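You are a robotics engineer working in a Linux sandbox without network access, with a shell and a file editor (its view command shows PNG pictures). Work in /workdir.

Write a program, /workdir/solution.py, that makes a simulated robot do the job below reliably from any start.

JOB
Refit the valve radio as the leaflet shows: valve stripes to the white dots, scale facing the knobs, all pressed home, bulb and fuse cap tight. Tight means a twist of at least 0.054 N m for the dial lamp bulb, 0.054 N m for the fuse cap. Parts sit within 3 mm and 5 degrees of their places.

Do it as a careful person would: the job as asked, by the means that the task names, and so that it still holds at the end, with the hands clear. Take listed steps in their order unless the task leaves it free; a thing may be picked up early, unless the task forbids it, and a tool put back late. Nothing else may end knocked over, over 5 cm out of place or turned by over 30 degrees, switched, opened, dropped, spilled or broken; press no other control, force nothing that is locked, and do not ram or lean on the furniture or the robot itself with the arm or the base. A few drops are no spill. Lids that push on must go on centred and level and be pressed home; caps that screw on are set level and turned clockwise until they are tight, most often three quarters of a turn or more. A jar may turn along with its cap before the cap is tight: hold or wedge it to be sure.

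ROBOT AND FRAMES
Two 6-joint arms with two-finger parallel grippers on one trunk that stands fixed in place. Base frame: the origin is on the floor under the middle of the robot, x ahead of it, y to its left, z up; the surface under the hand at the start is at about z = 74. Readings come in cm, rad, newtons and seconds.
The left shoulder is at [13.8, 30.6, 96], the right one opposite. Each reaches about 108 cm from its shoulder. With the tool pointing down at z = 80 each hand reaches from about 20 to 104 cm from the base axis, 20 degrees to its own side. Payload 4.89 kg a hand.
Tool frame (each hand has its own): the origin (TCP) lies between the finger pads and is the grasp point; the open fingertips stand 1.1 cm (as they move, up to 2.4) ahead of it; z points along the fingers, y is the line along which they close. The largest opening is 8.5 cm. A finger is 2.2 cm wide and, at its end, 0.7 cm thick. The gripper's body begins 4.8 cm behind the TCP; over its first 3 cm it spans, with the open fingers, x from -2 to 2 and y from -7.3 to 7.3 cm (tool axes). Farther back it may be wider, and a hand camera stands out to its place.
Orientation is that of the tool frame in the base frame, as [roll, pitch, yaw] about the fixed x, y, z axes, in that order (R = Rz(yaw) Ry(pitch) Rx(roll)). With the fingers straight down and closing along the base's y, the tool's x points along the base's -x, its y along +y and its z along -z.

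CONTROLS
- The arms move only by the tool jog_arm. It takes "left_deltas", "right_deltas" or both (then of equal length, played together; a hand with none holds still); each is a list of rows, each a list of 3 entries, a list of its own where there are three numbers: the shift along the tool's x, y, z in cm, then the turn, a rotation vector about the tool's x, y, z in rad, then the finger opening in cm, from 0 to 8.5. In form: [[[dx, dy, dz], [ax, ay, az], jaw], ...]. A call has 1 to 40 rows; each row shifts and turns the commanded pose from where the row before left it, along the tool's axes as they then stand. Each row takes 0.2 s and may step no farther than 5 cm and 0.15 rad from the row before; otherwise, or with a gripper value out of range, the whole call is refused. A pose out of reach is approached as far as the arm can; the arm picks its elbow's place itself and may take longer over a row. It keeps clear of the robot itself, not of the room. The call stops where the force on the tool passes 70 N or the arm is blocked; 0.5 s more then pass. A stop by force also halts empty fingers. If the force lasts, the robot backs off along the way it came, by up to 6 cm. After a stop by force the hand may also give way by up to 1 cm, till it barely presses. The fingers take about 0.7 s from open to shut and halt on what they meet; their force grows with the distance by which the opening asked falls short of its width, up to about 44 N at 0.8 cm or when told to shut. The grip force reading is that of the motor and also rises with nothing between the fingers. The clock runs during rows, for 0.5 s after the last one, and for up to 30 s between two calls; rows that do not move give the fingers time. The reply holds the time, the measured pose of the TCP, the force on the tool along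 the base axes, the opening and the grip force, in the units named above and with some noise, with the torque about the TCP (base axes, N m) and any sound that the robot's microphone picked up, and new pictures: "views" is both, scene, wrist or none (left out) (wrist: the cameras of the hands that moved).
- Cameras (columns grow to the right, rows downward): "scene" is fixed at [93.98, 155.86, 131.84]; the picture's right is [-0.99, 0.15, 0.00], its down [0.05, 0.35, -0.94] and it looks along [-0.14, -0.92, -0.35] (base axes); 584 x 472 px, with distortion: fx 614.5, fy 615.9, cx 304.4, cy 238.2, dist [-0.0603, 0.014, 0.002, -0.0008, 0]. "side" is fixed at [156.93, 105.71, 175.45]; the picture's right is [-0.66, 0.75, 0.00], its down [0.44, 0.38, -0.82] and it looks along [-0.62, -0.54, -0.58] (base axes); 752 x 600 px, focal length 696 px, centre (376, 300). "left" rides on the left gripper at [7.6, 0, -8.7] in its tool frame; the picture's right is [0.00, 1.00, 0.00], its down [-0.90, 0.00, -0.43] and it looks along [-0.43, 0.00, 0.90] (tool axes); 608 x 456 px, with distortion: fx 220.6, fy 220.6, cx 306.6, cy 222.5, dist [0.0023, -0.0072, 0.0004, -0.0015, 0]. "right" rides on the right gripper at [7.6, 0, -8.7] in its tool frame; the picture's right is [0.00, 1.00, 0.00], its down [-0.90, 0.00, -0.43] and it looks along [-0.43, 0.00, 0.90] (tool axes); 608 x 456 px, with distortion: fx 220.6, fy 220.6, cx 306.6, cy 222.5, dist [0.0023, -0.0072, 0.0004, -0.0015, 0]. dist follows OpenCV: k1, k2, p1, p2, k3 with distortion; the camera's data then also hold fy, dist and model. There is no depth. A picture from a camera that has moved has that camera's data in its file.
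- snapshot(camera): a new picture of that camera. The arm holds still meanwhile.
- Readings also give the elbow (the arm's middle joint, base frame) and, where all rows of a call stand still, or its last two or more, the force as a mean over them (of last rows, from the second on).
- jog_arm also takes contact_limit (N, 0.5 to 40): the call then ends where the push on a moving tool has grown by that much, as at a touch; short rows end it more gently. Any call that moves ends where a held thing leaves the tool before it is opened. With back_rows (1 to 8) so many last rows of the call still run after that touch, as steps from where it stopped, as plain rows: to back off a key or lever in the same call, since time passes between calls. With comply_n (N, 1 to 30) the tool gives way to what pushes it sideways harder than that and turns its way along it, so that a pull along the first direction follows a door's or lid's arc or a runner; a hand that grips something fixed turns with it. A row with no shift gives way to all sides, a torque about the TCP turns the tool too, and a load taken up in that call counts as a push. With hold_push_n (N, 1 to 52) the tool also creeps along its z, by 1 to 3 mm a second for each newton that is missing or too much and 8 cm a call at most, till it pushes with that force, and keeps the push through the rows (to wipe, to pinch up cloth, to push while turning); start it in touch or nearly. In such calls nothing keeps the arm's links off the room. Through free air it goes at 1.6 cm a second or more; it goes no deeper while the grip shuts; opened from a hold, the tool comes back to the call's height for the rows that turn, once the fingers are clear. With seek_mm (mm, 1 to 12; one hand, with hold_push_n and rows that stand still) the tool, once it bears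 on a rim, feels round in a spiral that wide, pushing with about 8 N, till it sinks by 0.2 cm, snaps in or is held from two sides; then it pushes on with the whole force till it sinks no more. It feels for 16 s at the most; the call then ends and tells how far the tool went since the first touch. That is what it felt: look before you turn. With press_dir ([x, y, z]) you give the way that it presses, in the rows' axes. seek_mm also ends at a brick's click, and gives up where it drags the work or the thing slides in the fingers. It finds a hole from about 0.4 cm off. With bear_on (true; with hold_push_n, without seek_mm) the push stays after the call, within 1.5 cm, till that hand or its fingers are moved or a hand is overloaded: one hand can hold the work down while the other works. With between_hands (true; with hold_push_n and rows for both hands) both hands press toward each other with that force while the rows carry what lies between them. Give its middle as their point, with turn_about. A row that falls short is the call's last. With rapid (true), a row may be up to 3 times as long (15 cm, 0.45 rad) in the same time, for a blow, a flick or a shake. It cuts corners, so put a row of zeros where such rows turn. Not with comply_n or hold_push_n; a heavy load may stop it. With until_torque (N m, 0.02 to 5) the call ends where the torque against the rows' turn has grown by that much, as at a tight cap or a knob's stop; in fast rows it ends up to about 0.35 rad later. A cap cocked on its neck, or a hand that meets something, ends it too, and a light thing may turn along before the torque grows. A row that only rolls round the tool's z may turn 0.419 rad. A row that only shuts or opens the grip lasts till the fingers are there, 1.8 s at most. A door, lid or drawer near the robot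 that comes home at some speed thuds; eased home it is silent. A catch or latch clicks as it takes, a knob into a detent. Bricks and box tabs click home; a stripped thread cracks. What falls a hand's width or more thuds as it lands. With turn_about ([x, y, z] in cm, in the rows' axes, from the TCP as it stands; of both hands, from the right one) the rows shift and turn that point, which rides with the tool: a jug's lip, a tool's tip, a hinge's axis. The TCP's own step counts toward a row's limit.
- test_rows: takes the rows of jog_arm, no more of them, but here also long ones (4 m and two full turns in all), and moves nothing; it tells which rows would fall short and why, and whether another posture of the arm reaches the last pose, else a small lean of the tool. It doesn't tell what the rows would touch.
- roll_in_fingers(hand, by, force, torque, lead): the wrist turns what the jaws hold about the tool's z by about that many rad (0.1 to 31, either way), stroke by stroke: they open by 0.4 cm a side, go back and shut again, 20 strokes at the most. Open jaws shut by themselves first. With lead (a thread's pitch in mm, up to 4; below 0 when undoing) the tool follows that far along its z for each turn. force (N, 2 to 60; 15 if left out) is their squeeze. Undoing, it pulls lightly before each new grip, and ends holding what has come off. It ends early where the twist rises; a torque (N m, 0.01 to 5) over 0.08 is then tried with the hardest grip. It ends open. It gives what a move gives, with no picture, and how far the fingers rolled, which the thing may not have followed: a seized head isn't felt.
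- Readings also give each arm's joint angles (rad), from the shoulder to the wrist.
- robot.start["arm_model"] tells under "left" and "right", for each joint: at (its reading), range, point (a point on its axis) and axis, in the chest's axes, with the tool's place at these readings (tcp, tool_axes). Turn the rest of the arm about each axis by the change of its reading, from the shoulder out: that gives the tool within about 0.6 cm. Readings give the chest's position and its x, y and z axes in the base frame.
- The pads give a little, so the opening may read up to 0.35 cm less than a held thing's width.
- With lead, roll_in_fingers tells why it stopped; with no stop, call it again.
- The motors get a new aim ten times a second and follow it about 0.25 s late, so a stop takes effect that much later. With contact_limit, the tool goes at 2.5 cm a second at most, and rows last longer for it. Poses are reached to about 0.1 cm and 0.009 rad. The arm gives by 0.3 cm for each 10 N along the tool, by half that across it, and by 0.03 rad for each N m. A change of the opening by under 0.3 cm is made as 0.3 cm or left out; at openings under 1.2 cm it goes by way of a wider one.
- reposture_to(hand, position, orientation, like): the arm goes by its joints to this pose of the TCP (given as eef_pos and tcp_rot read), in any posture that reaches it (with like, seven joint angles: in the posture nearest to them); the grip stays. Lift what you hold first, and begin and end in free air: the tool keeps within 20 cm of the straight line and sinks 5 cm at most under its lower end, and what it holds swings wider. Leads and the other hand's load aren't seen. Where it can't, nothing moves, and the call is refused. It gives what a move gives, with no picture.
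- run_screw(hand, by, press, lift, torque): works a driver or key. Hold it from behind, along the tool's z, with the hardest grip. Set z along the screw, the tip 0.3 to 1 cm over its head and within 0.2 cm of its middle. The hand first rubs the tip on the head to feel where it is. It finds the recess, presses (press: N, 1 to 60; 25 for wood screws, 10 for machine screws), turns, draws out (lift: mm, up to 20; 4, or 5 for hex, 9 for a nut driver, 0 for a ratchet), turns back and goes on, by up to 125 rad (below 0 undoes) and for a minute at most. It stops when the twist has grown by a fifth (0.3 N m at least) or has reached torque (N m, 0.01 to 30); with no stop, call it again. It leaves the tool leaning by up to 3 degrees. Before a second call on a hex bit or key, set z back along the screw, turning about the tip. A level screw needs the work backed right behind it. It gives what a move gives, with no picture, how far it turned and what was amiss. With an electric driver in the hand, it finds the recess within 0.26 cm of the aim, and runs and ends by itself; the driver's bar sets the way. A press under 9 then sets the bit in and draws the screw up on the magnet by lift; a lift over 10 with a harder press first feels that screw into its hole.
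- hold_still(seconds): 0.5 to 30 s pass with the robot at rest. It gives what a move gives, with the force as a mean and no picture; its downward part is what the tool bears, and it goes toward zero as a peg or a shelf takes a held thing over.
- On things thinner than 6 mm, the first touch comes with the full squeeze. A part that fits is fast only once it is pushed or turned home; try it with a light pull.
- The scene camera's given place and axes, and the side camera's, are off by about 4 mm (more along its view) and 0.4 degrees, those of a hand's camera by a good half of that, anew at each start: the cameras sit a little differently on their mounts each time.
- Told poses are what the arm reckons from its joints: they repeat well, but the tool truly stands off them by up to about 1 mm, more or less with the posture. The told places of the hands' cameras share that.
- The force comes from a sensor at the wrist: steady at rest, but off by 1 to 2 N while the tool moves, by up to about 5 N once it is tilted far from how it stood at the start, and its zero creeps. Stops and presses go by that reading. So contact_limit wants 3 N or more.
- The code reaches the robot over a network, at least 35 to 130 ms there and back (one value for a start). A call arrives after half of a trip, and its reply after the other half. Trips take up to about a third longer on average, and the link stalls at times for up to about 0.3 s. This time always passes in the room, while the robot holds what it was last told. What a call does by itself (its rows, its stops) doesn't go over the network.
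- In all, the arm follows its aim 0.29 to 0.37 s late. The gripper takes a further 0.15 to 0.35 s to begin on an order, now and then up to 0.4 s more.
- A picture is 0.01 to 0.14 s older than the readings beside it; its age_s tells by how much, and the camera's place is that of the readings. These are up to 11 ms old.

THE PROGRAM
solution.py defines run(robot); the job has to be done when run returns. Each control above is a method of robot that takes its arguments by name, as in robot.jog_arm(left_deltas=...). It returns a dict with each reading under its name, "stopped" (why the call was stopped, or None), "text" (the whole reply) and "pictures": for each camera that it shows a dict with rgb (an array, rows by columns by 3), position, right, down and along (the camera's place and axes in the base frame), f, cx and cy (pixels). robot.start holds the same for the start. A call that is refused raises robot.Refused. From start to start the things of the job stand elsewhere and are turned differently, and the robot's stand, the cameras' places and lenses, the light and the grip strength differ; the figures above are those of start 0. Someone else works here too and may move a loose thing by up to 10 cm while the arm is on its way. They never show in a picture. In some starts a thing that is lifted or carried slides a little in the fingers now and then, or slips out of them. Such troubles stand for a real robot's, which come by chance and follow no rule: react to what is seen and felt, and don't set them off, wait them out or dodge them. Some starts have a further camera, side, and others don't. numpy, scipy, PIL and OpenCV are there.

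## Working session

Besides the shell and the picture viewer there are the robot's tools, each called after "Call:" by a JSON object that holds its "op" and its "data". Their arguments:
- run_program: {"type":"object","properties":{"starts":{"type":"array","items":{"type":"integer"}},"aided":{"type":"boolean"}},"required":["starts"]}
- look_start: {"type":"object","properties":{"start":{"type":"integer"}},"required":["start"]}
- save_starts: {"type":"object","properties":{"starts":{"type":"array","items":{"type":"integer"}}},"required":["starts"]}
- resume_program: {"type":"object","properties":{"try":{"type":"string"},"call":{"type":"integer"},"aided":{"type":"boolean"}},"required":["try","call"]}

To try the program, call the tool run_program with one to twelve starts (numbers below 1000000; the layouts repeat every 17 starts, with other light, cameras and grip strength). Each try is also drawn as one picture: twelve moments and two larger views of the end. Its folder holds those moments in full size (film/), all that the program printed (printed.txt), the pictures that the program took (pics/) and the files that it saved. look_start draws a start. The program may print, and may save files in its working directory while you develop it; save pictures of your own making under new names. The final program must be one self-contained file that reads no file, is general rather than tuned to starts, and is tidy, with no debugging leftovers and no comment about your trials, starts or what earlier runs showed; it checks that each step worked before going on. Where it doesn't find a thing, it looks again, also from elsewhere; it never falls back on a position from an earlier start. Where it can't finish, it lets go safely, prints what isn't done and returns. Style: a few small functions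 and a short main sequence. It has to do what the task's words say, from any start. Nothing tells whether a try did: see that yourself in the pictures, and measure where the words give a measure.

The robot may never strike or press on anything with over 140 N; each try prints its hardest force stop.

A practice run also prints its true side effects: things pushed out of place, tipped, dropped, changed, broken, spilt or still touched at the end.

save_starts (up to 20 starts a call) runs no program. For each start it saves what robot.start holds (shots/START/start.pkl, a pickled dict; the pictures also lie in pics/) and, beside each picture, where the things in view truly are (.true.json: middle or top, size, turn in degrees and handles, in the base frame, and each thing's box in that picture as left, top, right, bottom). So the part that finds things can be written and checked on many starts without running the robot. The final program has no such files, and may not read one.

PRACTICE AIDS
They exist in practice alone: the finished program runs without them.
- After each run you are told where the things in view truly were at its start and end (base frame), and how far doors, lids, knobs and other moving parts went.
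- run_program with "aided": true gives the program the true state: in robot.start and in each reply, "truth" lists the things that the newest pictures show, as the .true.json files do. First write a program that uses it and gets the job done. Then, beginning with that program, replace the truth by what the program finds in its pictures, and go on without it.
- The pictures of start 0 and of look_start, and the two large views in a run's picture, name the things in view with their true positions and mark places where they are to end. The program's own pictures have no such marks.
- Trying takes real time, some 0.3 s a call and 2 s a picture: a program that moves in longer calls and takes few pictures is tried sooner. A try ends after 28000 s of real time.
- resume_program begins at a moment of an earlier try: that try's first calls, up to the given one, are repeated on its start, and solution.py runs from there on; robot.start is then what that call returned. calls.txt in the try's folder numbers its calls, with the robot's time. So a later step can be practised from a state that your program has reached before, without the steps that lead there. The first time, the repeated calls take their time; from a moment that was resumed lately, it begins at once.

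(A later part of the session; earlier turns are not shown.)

View /workdir/v/a.png

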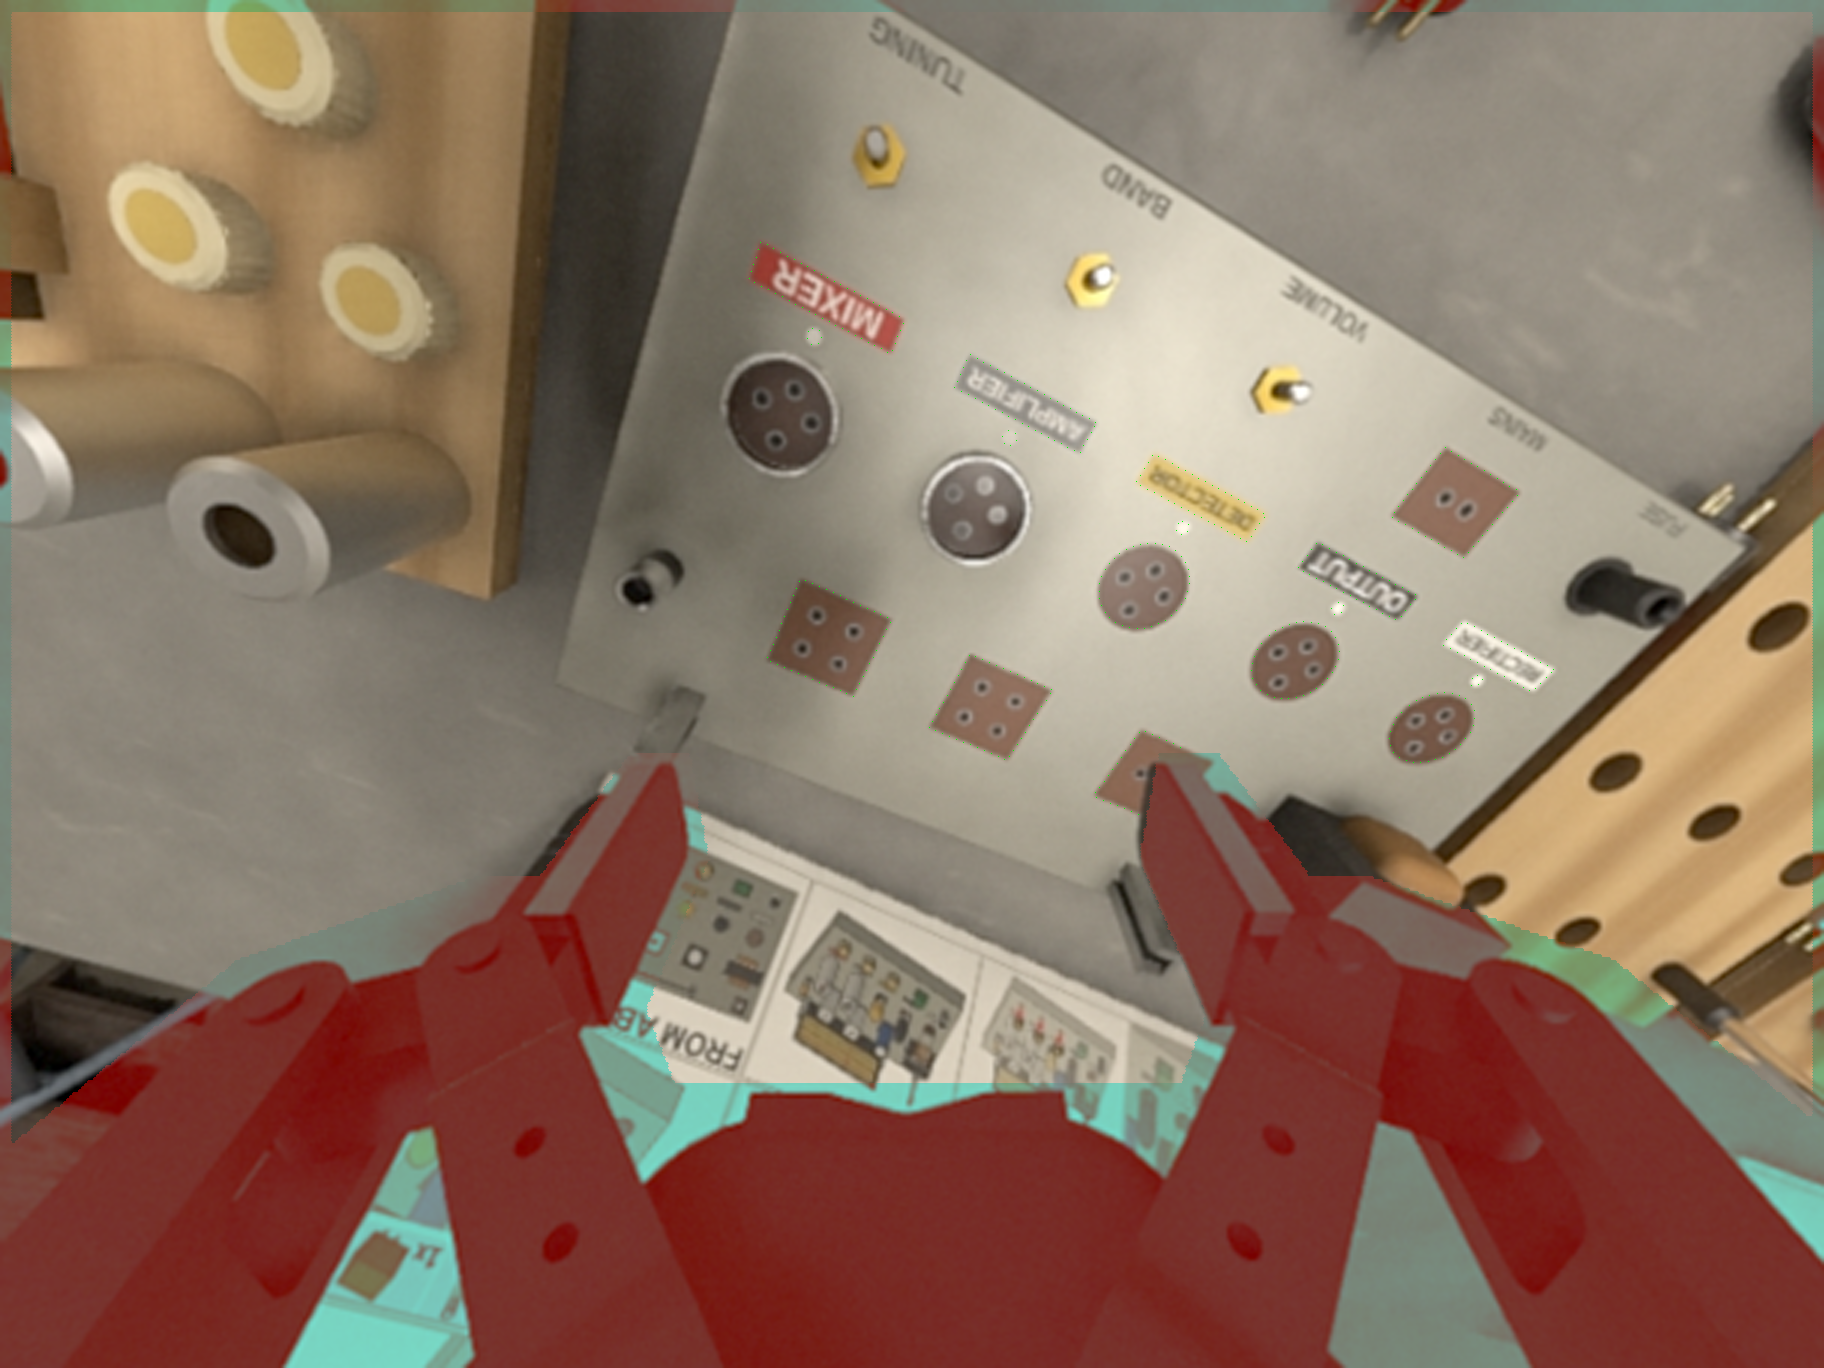

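```bash
cd /workdir && ls -la . src runs && wc -l src/* *.py
```

```text
.:
total 25284
drwxr-xr-x  8 agent agent     4096 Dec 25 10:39 .
drwxr-xr-x 22 root  root      4096 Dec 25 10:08 ..
-rw-r--r--  1 agent agent 25807477 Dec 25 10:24 ba0.pkl
-rw-r--r--  1 agent agent     2885 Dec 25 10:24 ba0.py
-rw-r--r--  1 agent agent     1436 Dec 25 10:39 dev.py
-rw-r--r--  1 agent agent     1786 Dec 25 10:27 ex1.py
-rw-r--r--  1 agent agent     2095 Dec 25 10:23 geo.py
-rw-r--r--  1 agent agent     4262 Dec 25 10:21 lib0.py
-rw-r--r--  1 agent agent      791 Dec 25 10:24 meas.py
-rw-r--r--  1 agent agent      610 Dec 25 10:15 mont.py
-rw-r--r--  1 agent agent     1516 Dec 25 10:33 ortho.py
drwxr-xr-x  2 agent agent     4096 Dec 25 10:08 pics
drwxr-xr-x 21 agent agent     4096 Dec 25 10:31 runs
drwxr-xr-x 19 agent agent     4096 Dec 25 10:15 shots
-rw-r--r--  1 agent agent     6048 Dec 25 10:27 solution.py
drwxr-xr-x  2 agent agent     4096 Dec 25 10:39 src
drwxr-xr-x  3 agent agent     4096 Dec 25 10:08 start0
drwxr-xr-x  2 agent agent     4096 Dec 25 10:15 v

runs:
total 84
drwxr-xr-x 21 agent agent 4096 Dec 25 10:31 .
drwxr-xr-x  8 agent agent 4096 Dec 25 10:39 ..
drwxr-xr-x  4 agent agent 4096 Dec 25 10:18 002_start0
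drwxr-xr-x  4 agent agent 4096 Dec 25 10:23 003_start0
drwxr-xr-x  4 agent agent 4096 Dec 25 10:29 004_start0
drwxr-xr-x  4 agent agent 4096 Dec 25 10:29 004_start1
drwxr-xr-x  4 agent agent 4096 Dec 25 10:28 004_start2
drwxr-xr-x  4 agent agent 4096 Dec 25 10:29 004_start3
drwxr-xr-x  4 agent agent 4096 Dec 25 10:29 004_start4
drwxr-xr-x  4 agent agent 4096 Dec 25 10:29 004_start5
drwxr-xr-x  4 agent agent 4096 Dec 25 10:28 004_start6
drwxr-xr-x  4 agent agent 4096 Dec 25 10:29 004_start7
drwxr-xr-x  4 agent agent 4096 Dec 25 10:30 004_start8
drwxr-xr-x  4 agent agent 4096 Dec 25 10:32 005_start10
drwxr-xr-x  4 agent agent 4096 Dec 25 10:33 005_start11
drwxr-xr-x  4 agent agent 4096 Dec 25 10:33 005_start12
drwxr-xr-x  4 agent agent 4096 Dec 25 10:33 005_start13
drwxr-xr-x  4 agent agent 4096 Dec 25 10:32 005_start14
drwxr-xr-x  4 agent agent 4096 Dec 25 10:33 005_start15
drwxr-xr-x  4 agent agent 4096 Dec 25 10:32 005_start16
drwxr-xr-x  4 agent agent 4096 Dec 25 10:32 005_start9

src:
total 36
drwxr-xr-x 2 agent agent 4096 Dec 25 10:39 .
drwxr-xr-x 8 agent agent 4096 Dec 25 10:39 ..
-rw-r--r-- 1 agent agent 1722 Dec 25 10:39 10_geometry.py
-rw-r--r-- 1 agent agent 2636 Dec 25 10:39 20_kinematics.py
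-rw-r--r-- 1 agent agent 4312 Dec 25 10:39 30_pictures.py
-rw-r--r-- 1 agent agent 1249 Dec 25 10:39 35_models.py
-rw-r--r-- 1 agent agent 4289 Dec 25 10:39 40_fitting.py
   77 src/10_geometry.py
   56 src/20_kinematics.py
   94 src/30_pictures.py
   25 src/35_models.py
   79 src/40_fitting.py
   50 ba0.py
   25 dev.py
   31 ex1.py
   41 geo.py
   71 lib0.py
   17 meas.py
   12 mont.py
   24 ortho.py
  102 solution.py
  704 total
```

```bash
cd /workdir && cat src/10_geometry.py src/20_kinematics.py src/30_pictures.py src/35_models.py src/40_fitting.py dev.py
```

```text
"""Refits the valve radio in the order of its leaflet. Lengths are in cm, poses are 4 x 4 matrices."""
import itertools

import cv2
import numpy as np
from scipy.optimize import least_squares, minimize
from scipy.spatial.transform import Rotation

X, Y, Z = np.eye(3)
TABLE_Z, TRAY_Z, DECK_Z = 74.0, 76.2, 78.4
TABLE_TO_TRAY = TRAY_Z - TABLE_Z


class Trouble(Exception):
    """A step did not work out; the text tells how."""


# ---------------------------------------------------------------- poses

def unit(v):
    return np.asarray(v, float) / np.linalg.norm(v, axis=-1, keepdims=True)


def pose(position=(0, 0, 0), rotation=np.eye(3)):
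    T = np.eye(4)
    T[:3, :3], T[:3, 3] = rotation, position
    return T


def shift(x=0.0, y=0.0, z=0.0):
    return pose((x, y, z))


def turn(vector):
    return pose(rotation=Rotation.from_rotvec(vector).as_matrix())


def flat(x, y, z, yaw):
    return shift(x, y, z) @ turn(Z * yaw)


def aimed(position, z_axis, x_hint):
    """The pose with this z axis whose x axis is nearest to the hint."""
    z = unit(z_axis)
    y = unit(np.cross(z, x_hint))
    return pose(position, np.c_[np.cross(y, z), y, z])


def inverse(T):
    return np.linalg.inv(T)


def apply(T, points):
    return np.asarray(points, float) @ T[:3, :3].T + T[:3, 3]


def rotvec(T):
    return Rotation.from_matrix(T[:3, :3]).as_rotvec()


def gap(A, B):
    """Distance and angle between two poses."""
    return np.linalg.norm(A[:3, 3] - B[:3, 3]), np.linalg.norm(rotvec(inverse(A) @ B))


def compass(count):
    return np.arange(count) * 2 * np.pi / count


def heading(angle):
    return np.array([np.cos(angle), np.sin(angle), 0.0])


def yaw_of(T):
    return np.arctan2(T[1, 0], T[0, 0])


# ---------------------------------------------------------------- arm kinematics

UPPER_ARM, FOREARM, SIDE_STEP, WRIST, HAND = 42.5, 39.2, 13.4, 10.0, 24.2
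ROLL_LIMIT = 3.0


def shoulder(side):
    """side is +1 for the left arm and -1 for the right one."""
    return np.array([6.0, 42.0 * side, 96.0])


def dot(a, b):
    return (a * b).sum(-1)


def arm_plane(azimuth):
    zero = np.zeros_like(azimuth)
    return np.stack([np.cos(azimuth), np.sin(azimuth), zero], -1), np.stack([-np.sin(azimuth), np.cos(azimuth), zero], -1)


def forward(side, joints):
    """Tool poses for rows of six joint angles, and the points elbow, forearm end, first and second wrist."""
    pan, lift, bend, pitch, swing, roll = np.asarray(joints).T[:, :, None]
    out, across = arm_plane(-side * pan[:, 0])
    elbow = shoulder(side) + UPPER_ARM * (np.sin(lift) * out + np.cos(lift) * Z)
    end = elbow + FOREARM * (np.sin(lift + bend) * out + np.cos(lift + bend) * Z)
    lean = pitch - lift - bend
    link = np.cos(lean) * out + np.sin(lean) * Z
    z = (np.sin(lean) * out - np.cos(lean) * Z) * np.sin(swing) - side * across * np.cos(swing)
    x = -link * np.cos(roll) + side * np.cross(z, link) * np.sin(roll)
    first = end - side * SIDE_STEP * across
    second = first + WRIST * link
    tools = np.tile(np.eye(4), (len(z), 1, 1))
    tools[:, :3] = np.stack([x, np.cross(z, x), z, second + HAND * z], -1)
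    return tools, (elbow, end, first, second)


def backward(side, tools):
    """Joint angles (elbow up) for a stack of tool poses, and whether each pose is within reach."""
    x, z = tools[:, :3, 0], tools[:, :3, 2]
    wrist = tools[:, :3, 3] - HAND * z - shoulder(side)
    radius = np.maximum(np.hypot(wrist[:, 0], wrist[:, 1]), SIDE_STEP)
    azimuth = np.arctan2(wrist[:, 1], wrist[:, 0]) + side * np.arcsin(SIDE_STEP / radius)
    out, across = arm_plane(azimuth)
    swing = np.arccos(np.clip(-side * dot(z, across), -1, 1))
    lean = np.arctan2(dot(z, out), -z[:, 2])
    link = np.cos(lean)[:, None] * out + np.sin(lean)[:, None] * Z
    u, v = dot(wrist - WRIST * link, out), (wrist - WRIST * link)[:, 2]
    cosine = (u * u + v * v - UPPER_ARM ** 2 - FOREARM ** 2) / (2 * UPPER_ARM * FOREARM)
    bend = np.arccos(np.clip(cosine, -1, 1))
    lift = np.arctan2(u, v) - np.arctan2(FOREARM * np.sin(bend), UPPER_ARM + FOREARM * np.cos(bend))
    roll = np.arctan2(side * dot(np.cross(link, x), z), -dot(link, x))
    joints = np.stack([-side * azimuth, lift, bend, lean + lift + bend, swing, roll], -1)
    return joints, (bend > 0.1) & (bend < 2.7) & (abs(roll) < ROLL_LIMIT) & (np.sin(swing) > 0.25) & (radius > 25)


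# ---------------------------------------------------------------- pictures

CAMERA = pose((7.6, 0, -8.7), [[0, -0.902, -0.431], [1, 0, 0], [0, -0.431, 0.902]])


def fingertip(opening):
    """How far the fingertips stand ahead of the TCP."""
    return np.sqrt(5.75 ** 2 - (opening / 2 - 0.57) ** 2) - 3.3


def corners(x, y, z):
    return np.array(list(itertools.product(x, y, z)), float)


def gripper_pieces(opening):
    """The gripper as convex pieces in the tool frame, slightly too large."""
    y, tip = opening / 2, fingertip(opening)
    pad = corners((-1.2, 1.2), (y - 0.1, y + 0.95), (tip - 3.9, tip + 0.1))
    link = np.r_[corners((-1.5, 1.5), (y, y + 1.5), (tip - 3.3,)), corners((-1.5, 1.5), (y + 3.4,), (tip - 4.6,)),
                 corners((-2.1, 2.1), (y - 0.2,), (tip - 4.0,)), corners((-2.1, 2.1), (0.5, 7.2), (-7.5, -9.0))]
    palm = corners((-3.3, 3.3), (-3.5, 3.5), (-6.0, -9.0))
    return [pad, link, pad * [1, -1, 1], link * [1, -1, 1], palm]


class View:
    """A picture freed of distortion. The hand that took it lends its mount correction and white balance."""

    def __init__(self, picture, hand, tool, opening):
        self.hand, self.tool, self.opening = hand, tool, opening
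        self.told = pose(picture["position"], np.c_[picture["right"], picture["down"], picture["along"]])
        self.focal = np.array([picture["f"], picture.get("fy", picture["f"])])
        self.centre = np.array([picture["cx"], picture["cy"]])
        K = np.array([[self.focal[0], 0, self.centre[0]], [0, self.focal[1], self.centre[1]], [0, 0, 1]])
        raw = np.asarray(picture["rgb"], np.float32)
        maps = cv2.initUndistortRectifyMap(K, np.asarray(picture.get("dist", np.zeros(5)), float), None, K,
                                           raw.shape[1::-1], cv2.CV_32FC1)
        self.rgb = cv2.remap(raw, *maps, cv2.INTER_CUBIC, borderMode=cv2.BORDER_REPLICATE).clip(0, 255)
        self.hidden = np.ones(raw.shape[:2], np.uint8)
        self.hidden[4:-4, 4:-4] = 0
        for piece in gripper_pieces(opening):
            fill(self.hidden, self.project(apply(tool, piece)), 1)
        self._colours = None

    @property
    def camera(self):
        return self.told @ self.hand.mount

    def project(self, points):
        camera = self.camera
        local = (points - camera[:3, 3]) @ camera[:3, :3]
        return local[..., :2] / np.maximum(local[..., 2:], 0.3) * self.focal + self.centre

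    def on_level(self, pixels, z):
        """Where the rays of these pixels meet the level z."""
        camera = self.camera
        rays = np.c_[(np.asarray(pixels) - self.centre) / self.focal, np.ones(len(pixels))] @ camera[:3, :3].T
        return camera[:3, 3] + rays * ((z - camera[2, 3]) / np.minimum(rays[:, 2:], -1e-3))

    def shows(self, pixels):
        return sample(self.hidden, pixels, outside=1) == 0

    def tones(self):
        """Log brightness, redness and yellowness of each pixel, all zero for the bench's grey."""
        r, g, b = np.log((cv2.GaussianBlur(self.rgb, (0, 0), 0.7) / self.hand.grey + 0.12) / 1.12).transpose(2, 0, 1)
        return np.dstack([(r + g + b) / 3, r - g, (r + g) / 2 - b]).astype(np.float32)


def fill(image, pixels, value):
    hull = cv2.convexHull(np.round(np.clip(pixels, -5000, 5000) * 16).astype(np.int32))
    cv2.fillConvexPoly(image, hull, value, shift=4)


def sample(image, pixels, outside=0):
    """The picture's values at any array of pixel positions."""
    rows = np.asarray(pixels, np.float32).reshape(-1, 2)
    padded = np.pad(rows, ((0, -len(rows) % 256), (0, 0))).reshape(-1, 256, 2)
    values = cv2.remap(image, padded, None, cv2.INTER_LINEAR, borderValue=(outside,) * 4)
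    return values.reshape(-1, *image.shape[2:])[:len(rows)].reshape(pixels.shape[:-1] + image.shape[2:])


def plane_points(frame, xs, ys):
    return frame[:3, 3] + xs[None, :, None] * frame[:3, 0] + ys[:, None, None] * frame[:3, 1]


def bench_grey(views):
    """The median colour of the nearly colourless pixels."""
    pixels = np.concatenate([view.rgb[view.hidden == 0][::5] for view in views]) + 1
    grey = np.median(pixels, 0)
    for width in (0.25, 0.12, 0.06):
        ratio = np.log(pixels / grey)
        grey = np.median(pixels[(np.ptp(ratio, axis=1) < width) & (abs(ratio[:, 1]) < 0.5)], 0)
    return grey


# ---------------------------------------------------------------- shapes: lists of (convex vertices, colour)

def lathe(profile, colour, x=0.0, y=0.0, sides=32):
    """A round piece from its (z, radius) profile."""
    return np.array([(x + r * np.cos(a), y + r * np.sin(a), z) for z, r in profile for a in compass(sides)]), colour


def block(x, y, z, colour):
    return corners(x, y, z), colour


def patch(x, y, width, depth, colour):
    return block((x - width / 2, x + width / 2), (y - depth / 2, y + depth / 2), (0,), colour)


# The deck's frame: x along the valve row toward the mixer, y from the knobs to the scale, z = 0 on the deck.
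VALVE_X = {"rectifier": -13.0, "output": -6.5, "detector": 0.0, "amplifier": 6.5, "mixer": 13.0}
VALVE_Y = -1.3
SOCKET_MARKS = ([lathe([(0, 1.54)], "brown", x, VALVE_Y) for x in (-13.0, -6.5, 0.0)]
                + [patch(x, 5.2, 3.4, 3.4, "brown") for x in (-4.8, 2.5, 9.0)]
                + [patch(-7.5, -8.0, 3.2, 2.4, "brown"), patch(-15.0, 9.5, 2.2, 2.2, "brown")])
LABEL_MARKS = ([patch(x, -4.6, 4.4, 1.0, colour) for x, colour in zip(VALVE_X.values(), ("white", "black", "gold", "grey", "red"))]
               + [lathe([(0, 0.22)], "white", x, -3.55, sides=16) for x in VALVE_X.values()])


# ---------------------------------------------------------------- fitting models to pictures

def outline(view, pieces, T, spacing=2.5):
    """Model points on the outlines that the view shows, with their outward normals in the picture."""
    cover, eye, found = view.hidden.copy(), apply(inverse(T), view.camera[:3, 3]), []
    for vertices, colour in sorted(pieces, key=lambda piece: np.linalg.norm(piece[0].mean(0) - eye)):
        pixels = view.project(apply(T, vertices))
        ring = cv2.convexHull(pixels.astype(np.float32), returnPoints=False)[:, 0]
        ring = np.r_[ring, ring[0]]
        sides = np.diff(pixels[ring], axis=0) + 1e-9
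        run = np.r_[0, np.cumsum(np.linalg.norm(sides, axis=1))]
        if colour is not None and 6 < run[-1] < 4000:
            at = np.arange(spacing / 2, run[-1], spacing)
            points = np.stack([np.interp(at, run, vertices[ring, axis]) for axis in range(3)], -1)
            normals = unit(sides[np.searchsorted(run, at) - 1][:, ::-1] * [1, -1])
            spots = view.project(apply(T, points))
            free = (sample(cover, spots + 1.5 * normals, 1) == 0) & (sample(cover, spots - 1.5 * normals, 1) == 0)
            found.append((points[free], normals[free]))
        fill(cover, pixels, 1)
    return [np.concatenate(column) for column in zip(*found)] if found else (np.zeros((0, 3)), np.zeros((0, 2)))


def nearest_edges(view, pixels, normals, reach):
    """The edge next to each pixel along its normal, and a weight for its contrast."""
    steps = np.arange(-reach - 1.5, reach + 1.6, 0.5)
    line = pixels[:, None] + steps[None, :, None] * normals[:, None]
    along = (normals[:, ::-1] * [1, -1])[:, None]
    profile = np.sqrt(sum(sample(view.rgb, line + k * along) for k in (-1, 0, 1)) / 3 / view.hand.grey + 0.05)
    slope = np.linalg.norm(profile[:, 3:] - profile[:, :-3], axis=2)
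    middle = (steps[3:] + steps[:-3]) / 2
    before, here, after = slope[:, :-2], slope[:, 1:-1], slope[:, 2:]
    merit = np.sqrt(here) * ((here > before) & (here >= after)) * np.exp(-(middle[1:-1] / reach) ** 2)
    pick = np.arange(len(pixels)), merit.argmax(1)
    nudge = 0.25 * (before - after)[pick] / np.minimum((before - 2 * here + after)[pick], -1e-6)
    weight = np.clip((here[pick] - 0.03) / 0.08, 0, 1) * (merit[pick] > 0)
    return pixels + (middle[1:-1][pick[1]] + nudge.clip(-0.5, 0.5))[:, None] * normals, weight


def fit_edges(views, pieces, place, slack, reaches=(6, 4, 2.5, 2)):
    """Finds the numbers n for which the model at place(n, view) lies on the pictures' edges.

    slack tells how far each number may be from zero. Also gives the share of the outline that met an edge."""
    numbers, share = np.zeros(len(slack)), 0.0
    for reach in reaches:
        marks = []
        for view in views:
            T = place(numbers, view)
            points, normals = outline(view, pieces, T)
            if len(points):
                marks.append((view, points, normals, *nearest_edges(view, view.project(apply(T, points)), normals, reach)))
        if not marks:
            return numbers, 0.0
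        weights = np.concatenate([mark[4] for mark in marks])

        def misses(n):
            return np.concatenate([dot(view.project(apply(place(n, view), points)) - edges, normals)
                                   for view, points, normals, edges, _ in marks])

        for _ in range(4):
            miss = misses(numbers)
            slopes = np.stack([misses(numbers + 1e-4 * e) - miss for e in np.eye(len(slack))], 1) / 1e-4
            weighted = slopes.T * weights / (1 + (miss / (0.3 * reach)) ** 2)
            prior = 1 / np.asarray(slack, float) ** 2
            numbers = numbers - np.linalg.solve(weighted @ slopes + np.diag(prior), weighted @ miss + prior * numbers)
        share = np.mean((abs(misses(numbers)) < 1.0) & (weights > 0.2))
    return numbers, share


def nudged(T, n):
    """T moved on its level by n = (x, y, yaw)."""
    return shift(*T[:3, 3]) @ flat(n[0], n[1], 0, n[2]) @ pose(rotation=T[:3, :3])


def fit_flat(views, pieces, T, reaches=(6, 4, 2.5, 2)):
    """Refines the pose of a thing that rests on a level surface."""
    n, share = fit_edges(views, pieces, lambda n, view: nudged(T, n), (1.0, 1.0, 0.3), reaches)
    return nudged(T, n), share


import glob,pickle,sys,time,json
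import numpy as np
np.set_printoptions(precision=3,suppress=True,linewidth=220)
for _f in sorted(glob.glob('/workdir/src/[0-8]*.py')): exec(compile(open(_f).read(),_f,'exec'))
from mont import mont
def pk(f): return pickle.load(open(f,'rb'))
def rd(s): return glob.glob(f'runs/00[45]_start{s}')[0]
class FakeHand:
    def __init__(s): s.mount=np.eye(4);s.grey=np.array([115,110,100.],'f4')
def mkview(p,hand): return View(p,hand,pose(p['tp'],p['tR']),p['open'])
def survey(s):
    h=FakeHand();V=[mkview(pk(f),h) for f in sorted(glob.glob(rd(s)+'/s[0-9][0-9].pkl'))];h.grey=bench_grey(V[:7]).astype('f4');return V,pk(rd(s)+'/truth.pkl')
def draw(view,items,zoom=3,half=None,centre=None,gamma=.7):
    im=(255*(view.rgb/255)**gamma).astype('u1')[:,:,::-1]
    if half:
        c=np.round(view.project(np.array(centre,float))).astype(int);o=c-half
        im=cv2.warpAffine(im,np.array([[1.,0,-o[0]],[0,1,-o[1]]]),(2*half,2*half))
    else:o=np.zeros(2)
    im=cv2.resize(im,None,fx=zoom,fy=zoom,interpolation=cv2.INTER_CUBIC)
    for pieces,T in items:
        pts,n=outline(view,pieces,T)
        for u in (view.project(apply(T,pts))-o+.5)*zoom-.5:
            if 0<=u[0]<im.shape[1]-1 and 0<=u[1]<im.shape[0]-1: im[int(u[1]+.5),int(u[0]+.5)]=(0,255,0)
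    return im
def label(im,t): im=im.copy();cv2.putText(im,str(t),(3,13),0,.42,(0,0,0),3);cv2.putText(im,str(t),(3,13),0,.42,(0,255,255),1);return im
```

```bash
cd /workdir && cat lib0.py ex1.py mont.py
```

```text
import numpy as np, cv2, pickle, time
from scipy.spatial.transform import Rotation as Rot
np.set_printoptions(precision=3,suppress=True,linewidth=200)
CAM_T=np.array([7.6,0,-8.7]); 
CAM_R=np.array([[0,1,0],[-0.902,0,-0.431],[-0.431,0,0.902]])  # rows: right, down, along in tool axes
UP=np.array([0,0,1.])
def unit(v): v=np.array(v,float); return v/np.linalg.norm(v)
def frame(z,x):
    z=unit(z); x=unit(np.array(x,float)-z*np.dot(x,z)); return np.c_[x,np.cross(z,x),z]
def down(yaw):  # yaw: direction of tool x (camera side)
    return frame([0,0,-1],[np.cos(yaw),np.sin(yaw),0])
def rv(v): return Rot.from_rotvec(v).as_matrix()
def fk(s,q):
    az=-s*q[0];r=np.array([np.cos(az),np.sin(az),0]);n=np.cross(UP,r);B=np.array([6,42*s,96.])
    e=42.5*(np.sin(q[1])*r+np.cos(q[1])*UP);w=e+39.2*(np.sin(q[1]+q[3])*r+np.cos(q[1]+q[3])*UP)
    f=q[4]-q[1]-q[3];a=np.cos(f)*r+np.sin(f)*UP;z=(np.sin(f)*r-np.cos(f)*UP)*np.sin(q[5])-s*n*np.cos(q[5])
    x=rv(-s*z*q[6])@-a;W=B+w-s*13.4*n+10*a
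    return W+24.2*z,np.c_[x,np.cross(z,x),z],dict(sh=B-s*13.8*n,el=B+e-s*13.8*n,el2=B+e-s*.7*n,w0=B+w-s*.7*n,w1=W-10*a,W=W)
def ik(s,p,R):
    z=R[:,2];W=np.array(p)-24.2*z-[6,42*s,96.];h=np.hypot(W[0],W[1])
    if h<20:return None
    az=np.arctan2(W[1],W[0])+s*np.arcsin(13.4/h);r=np.array([np.cos(az),np.sin(az),0]);n=np.cross(UP,r)
    q5=np.arccos(np.clip(-s*(z@n),-1,1));f=np.arctan2(z@r,-z[2]);a=np.cos(f)*r+np.sin(f)*UP
    u,v=(W-10*a)@r,(W-10*a)[2];c=(u*u+v*v-42.5**2-39.2**2)/(2*42.5*39.2)
    if abs(c)>1:return None
    q3=np.arccos(c);q1=np.arctan2(u,v)-np.arctan2(39.2*np.sin(q3),42.5+39.2*c)
    q6=np.arctan2(np.cross(-a,R[:,0])@(-s*z),-a@R[:,0])
    return np.array([-s*az,q1,0,q3,f+q1+q3,q5,q6])
class Arm:
    def __init__(s,robot,name):
        s.r=robot;s.n=name;s.s=1 if name=='left' else -1;s.upd(robot.start);s.jaw=min(8.5,s.open);s.cp,s.cR=s.p,s.R
    def upd(s,d):
        s.d=d;s.p=np.array(d[s.n+'_eef_pos']);s.R=Rot.from_euler('xyz',d[s.n+'_tcp_rot']).as_matrix()
        s.open=d[s.n+'_opening'];s.F=np.array(d[s.n+'_wrist_force']);s.T=np.array(d[s.n+'_torque']);s.q=np.array(d[s.n+'_joint angles']);s.gf=d[s.n+'_grasp_force']
    def play(s,poses,quiet=False,tag='',**k):
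        t0=time.time()
        while poses:
            rows=[];p,R=s.cp,s.cR
            for p2,R2 in poses[:40]:
                rows.append([list(R.T@(p2-p)),list(Rot.from_matrix(R.T@R2).as_rotvec()),s.jaw]);p,R=p2,R2
            d=s.r.jog_arm(**{s.n+'_deltas':rows},**k);poses=poses[40:];s.upd(d);s.cp,s.cR=p,R
            if d['stopped'] or 'hold_push_n' in k or 'comply_n' in k:s.cp,s.cR=s.p,s.R;break
        if not quiet: print(tag,s.n,'t',d['time'],'p',s.p,'err',np.round(s.p-p,2),np.round(Rot.from_matrix(R.T@s.R).as_rotvec(),3),'F',s.F,'T',s.T,'op',s.open,s.gf,d['stopped'],'real %.1f'%(time.time()-t0))
        return d
    def go(s,p=None,R=None,jaw=None,step=4.5,turn=0.14,rest=0,**k):
        p=s.cp if p is None else np.array(p,float);R=s.cR if R is None else R
        if jaw is not None:s.jaw=jaw
        w=Rot.from_matrix(s.cR.T@R).as_rotvec(); dp=p-s.cp
        n=int(max(1,np.ceil(np.linalg.norm(dp)/step),np.ceil(np.linalg.norm(w)/turn)))
        return s.play([(s.cp+dp*i/n,s.cR@rv(w*i/n)) for i in range(1,n+1)]+[(p,R)]*rest,**k)
    def swing(s,p,R,jaw=None,**k):
        if jaw is not None:s.jaw=jaw
        a,b=ik(s.s,s.cp,s.cR),ik(s.s,p,R)
        if b is None or abs(b[6])>3.04: print('UNREACHABLE',p,b);return None
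        n=1
        while True:
            P=[fk(s.s,a+(b-a)*i/n)[:2] for i in range(n+1)]
            if all(np.linalg.norm(P[i][0]-P[i+1][0])<4.5 and Rot.from_matrix(P[i][1].T@P[i+1][1]).magnitude()<.14 for i in range(n)):break
            n+=1+n//8
        return s.play(P[1:],**k)
    def look(s,target,along,up,dist):
        al=unit(along);dn=-np.array(up,float);dn=unit(dn-al*(dn@al));Rc=np.array([np.cross(dn,al),dn,al])
        R=Rot.from_matrix(Rc.T@CAM_R).as_matrix();p=np.array(target)-al*dist-R@CAM_T
        return p,R
    def snap(s,tag=None):
        t0=time.time()
        P=s.r.snapshot(camera=s.n)['pictures'][s.n]
        P['tp'],P['tR'],P['hand'],P['open']=s.p,s.R,s.n,s.open
        if tag:
            pickle.dump(P,open(f'{tag}.pkl','wb'));cv2.imwrite(f'{tag}.png',P['rgb'][:,:,::-1])
        return P
def run(robot):
    T={(t['name'],tuple(t['centre'])):t for t in robot.start['truth']}
    pickle.dump(list(T.values()),open('truth.pkl','wb'))
    ch=[t for t in T.values() if 'chassis' in t['name']][0]
    sc=[t for t in T.values() if 'scale' in t['name']][0]
    A=Arm(robot,'left' if ch['centre'][1]>0 else 'right');H=Arm(robot,'right' if ch['centre'][1]>0 else 'left')
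    H.go([30,40*H.s,112]);B=np.array([6,42*A.s,0.])
    A.go(A.p*[1,1,0]+UP*110)
    k=0
    def view(T,h,far):
        nonlocal k
        T=np.array([T[0],T[1],74.]);r=unit((T-B)*[1,1,0])
        for back in np.arange(0,40,2.):
            for tilt in ([25,35,45] if far else [0]):
                t=np.radians(tilt);z=r*np.sin(t)-UP*np.cos(t)
                R=frame(z,rv(UP*.45*A.s)@r if far else -r);p=T+UP*h-r*(back+(0 if far else 5))-R@CAM_T
                q=ik(A.s,p,R)
                if q is not None and q[3]>.3 and abs(q[6])<3:
                    A.swing(p,R,rest=0,quiet=True) if False else A.swing(p,R,quiet=True)
                    A.go(quiet=True);A.snap(f's{k:02d}');k+=1;return
    c=np.array(ch['centre']);ae=np.array([t for t in T.values() if 'aerial' in t['name']][0]['centre']);s=np.array(sc['centre'])
    u=unit([1,1,0]) if A.s>0 else unit([1,0,0]);v=np.cross(UP,u)
    for a,b in [(-25,5),(0,12),(0,0),(15,18),(15,0),(32,18),(32,0)]: view(c+u*a+v*b,44,False)
    view(s+u*6,26,False)
    for a,b in [(-8,0),(8,0),(8,15),(-8,15)]: view(c+u*a+v*b,26,False)
    A.go(A.cp+UP*12,quiet=True)
    view(c+u*30+v*15,44,True)
    view(c+u*35,44,True)
    L=[t for t in T.values() if t['name'].split()[-1] in('valve','capacitor','plug','aerial') or 'coil' in t['name']]
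    L.sort(key=lambda t:np.arctan2(t['centre'][1]-B[1],t['centre'][0]-B[0]))
    for t in L[::-1]: view(t['centre'],26,True)
import sys,cv2,numpy as np
def mont(files,out,cols,scale=1):
    ims=[cv2.imread(f) if isinstance(f,str) else f for f in files]
    h=max(i.shape[0] for i in ims);w=max(i.shape[1] for i in ims)
    rows=(len(ims)+cols-1)//cols
    M=np.zeros((rows*h,cols*w,3),np.uint8)
    for k,i in enumerate(ims):
        M[k//cols*h:k//cols*h+i.shape[0],k%cols*w:k%cols*w+i.shape[1]]=i
    if scale!=1: M=cv2.resize(M,None,fx=scale,fy=scale,interpolation=cv2.INTER_AREA if scale<1 else cv2.INTER_CUBIC)
    cv2.imwrite(out,M)
if __name__=='__main__':
    mont(sys.argv[4:],sys.argv[1],int(sys.argv[2]),float(sys.argv[3]))
```

Call:
{"op": "look_start", "data": {"start": 12}}

```text
time: 0.0
left_eef_pos: [53.59, 50.19, 104.02]
left_tcp_rot: [-3.141, 0.0, 3.141]
left_wrist_force: [0.0, 0.0, 0.0]
left_torque: [0.0, 0.0, 0.0]
left_opening: 8.51
left_grasp_force: 0.1
left_joint angles: [-0.452, -0.033, 0.0, 1.869, 1.834, 1.571, -0.452]
left_elbow: [4.99, 40.71, 138.52]
right_eef_pos: [47.22, 4.3, 99.95]
right_tcp_rot: [-3.141, 0.0, -3.142]
right_wrist_force: [0.0, 0.0, 0.0]
right_torque: [0.0, 0.0, 0.0]
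right_opening: 8.51
right_grasp_force: 0.0
right_joint angles: [0.627, 0.318, 0.0, 1.569, 1.888, 1.571, 0.627]
right_elbow: [16.42, -33.58, 136.39]
chest position: [0.02, 0.01, 95.99]
chest axes: [[1.0, 0.0, 0.0], [0.0, 1.0, 0.0], [0.0, 0.0, 1.0]]
pictures: runs/006_start12/pics/000_scene.png, runs/006_start12/pics/000_right.png, runs/006_start12/pics/000_left.png, runs/006_start12/pics/000_side.png
```

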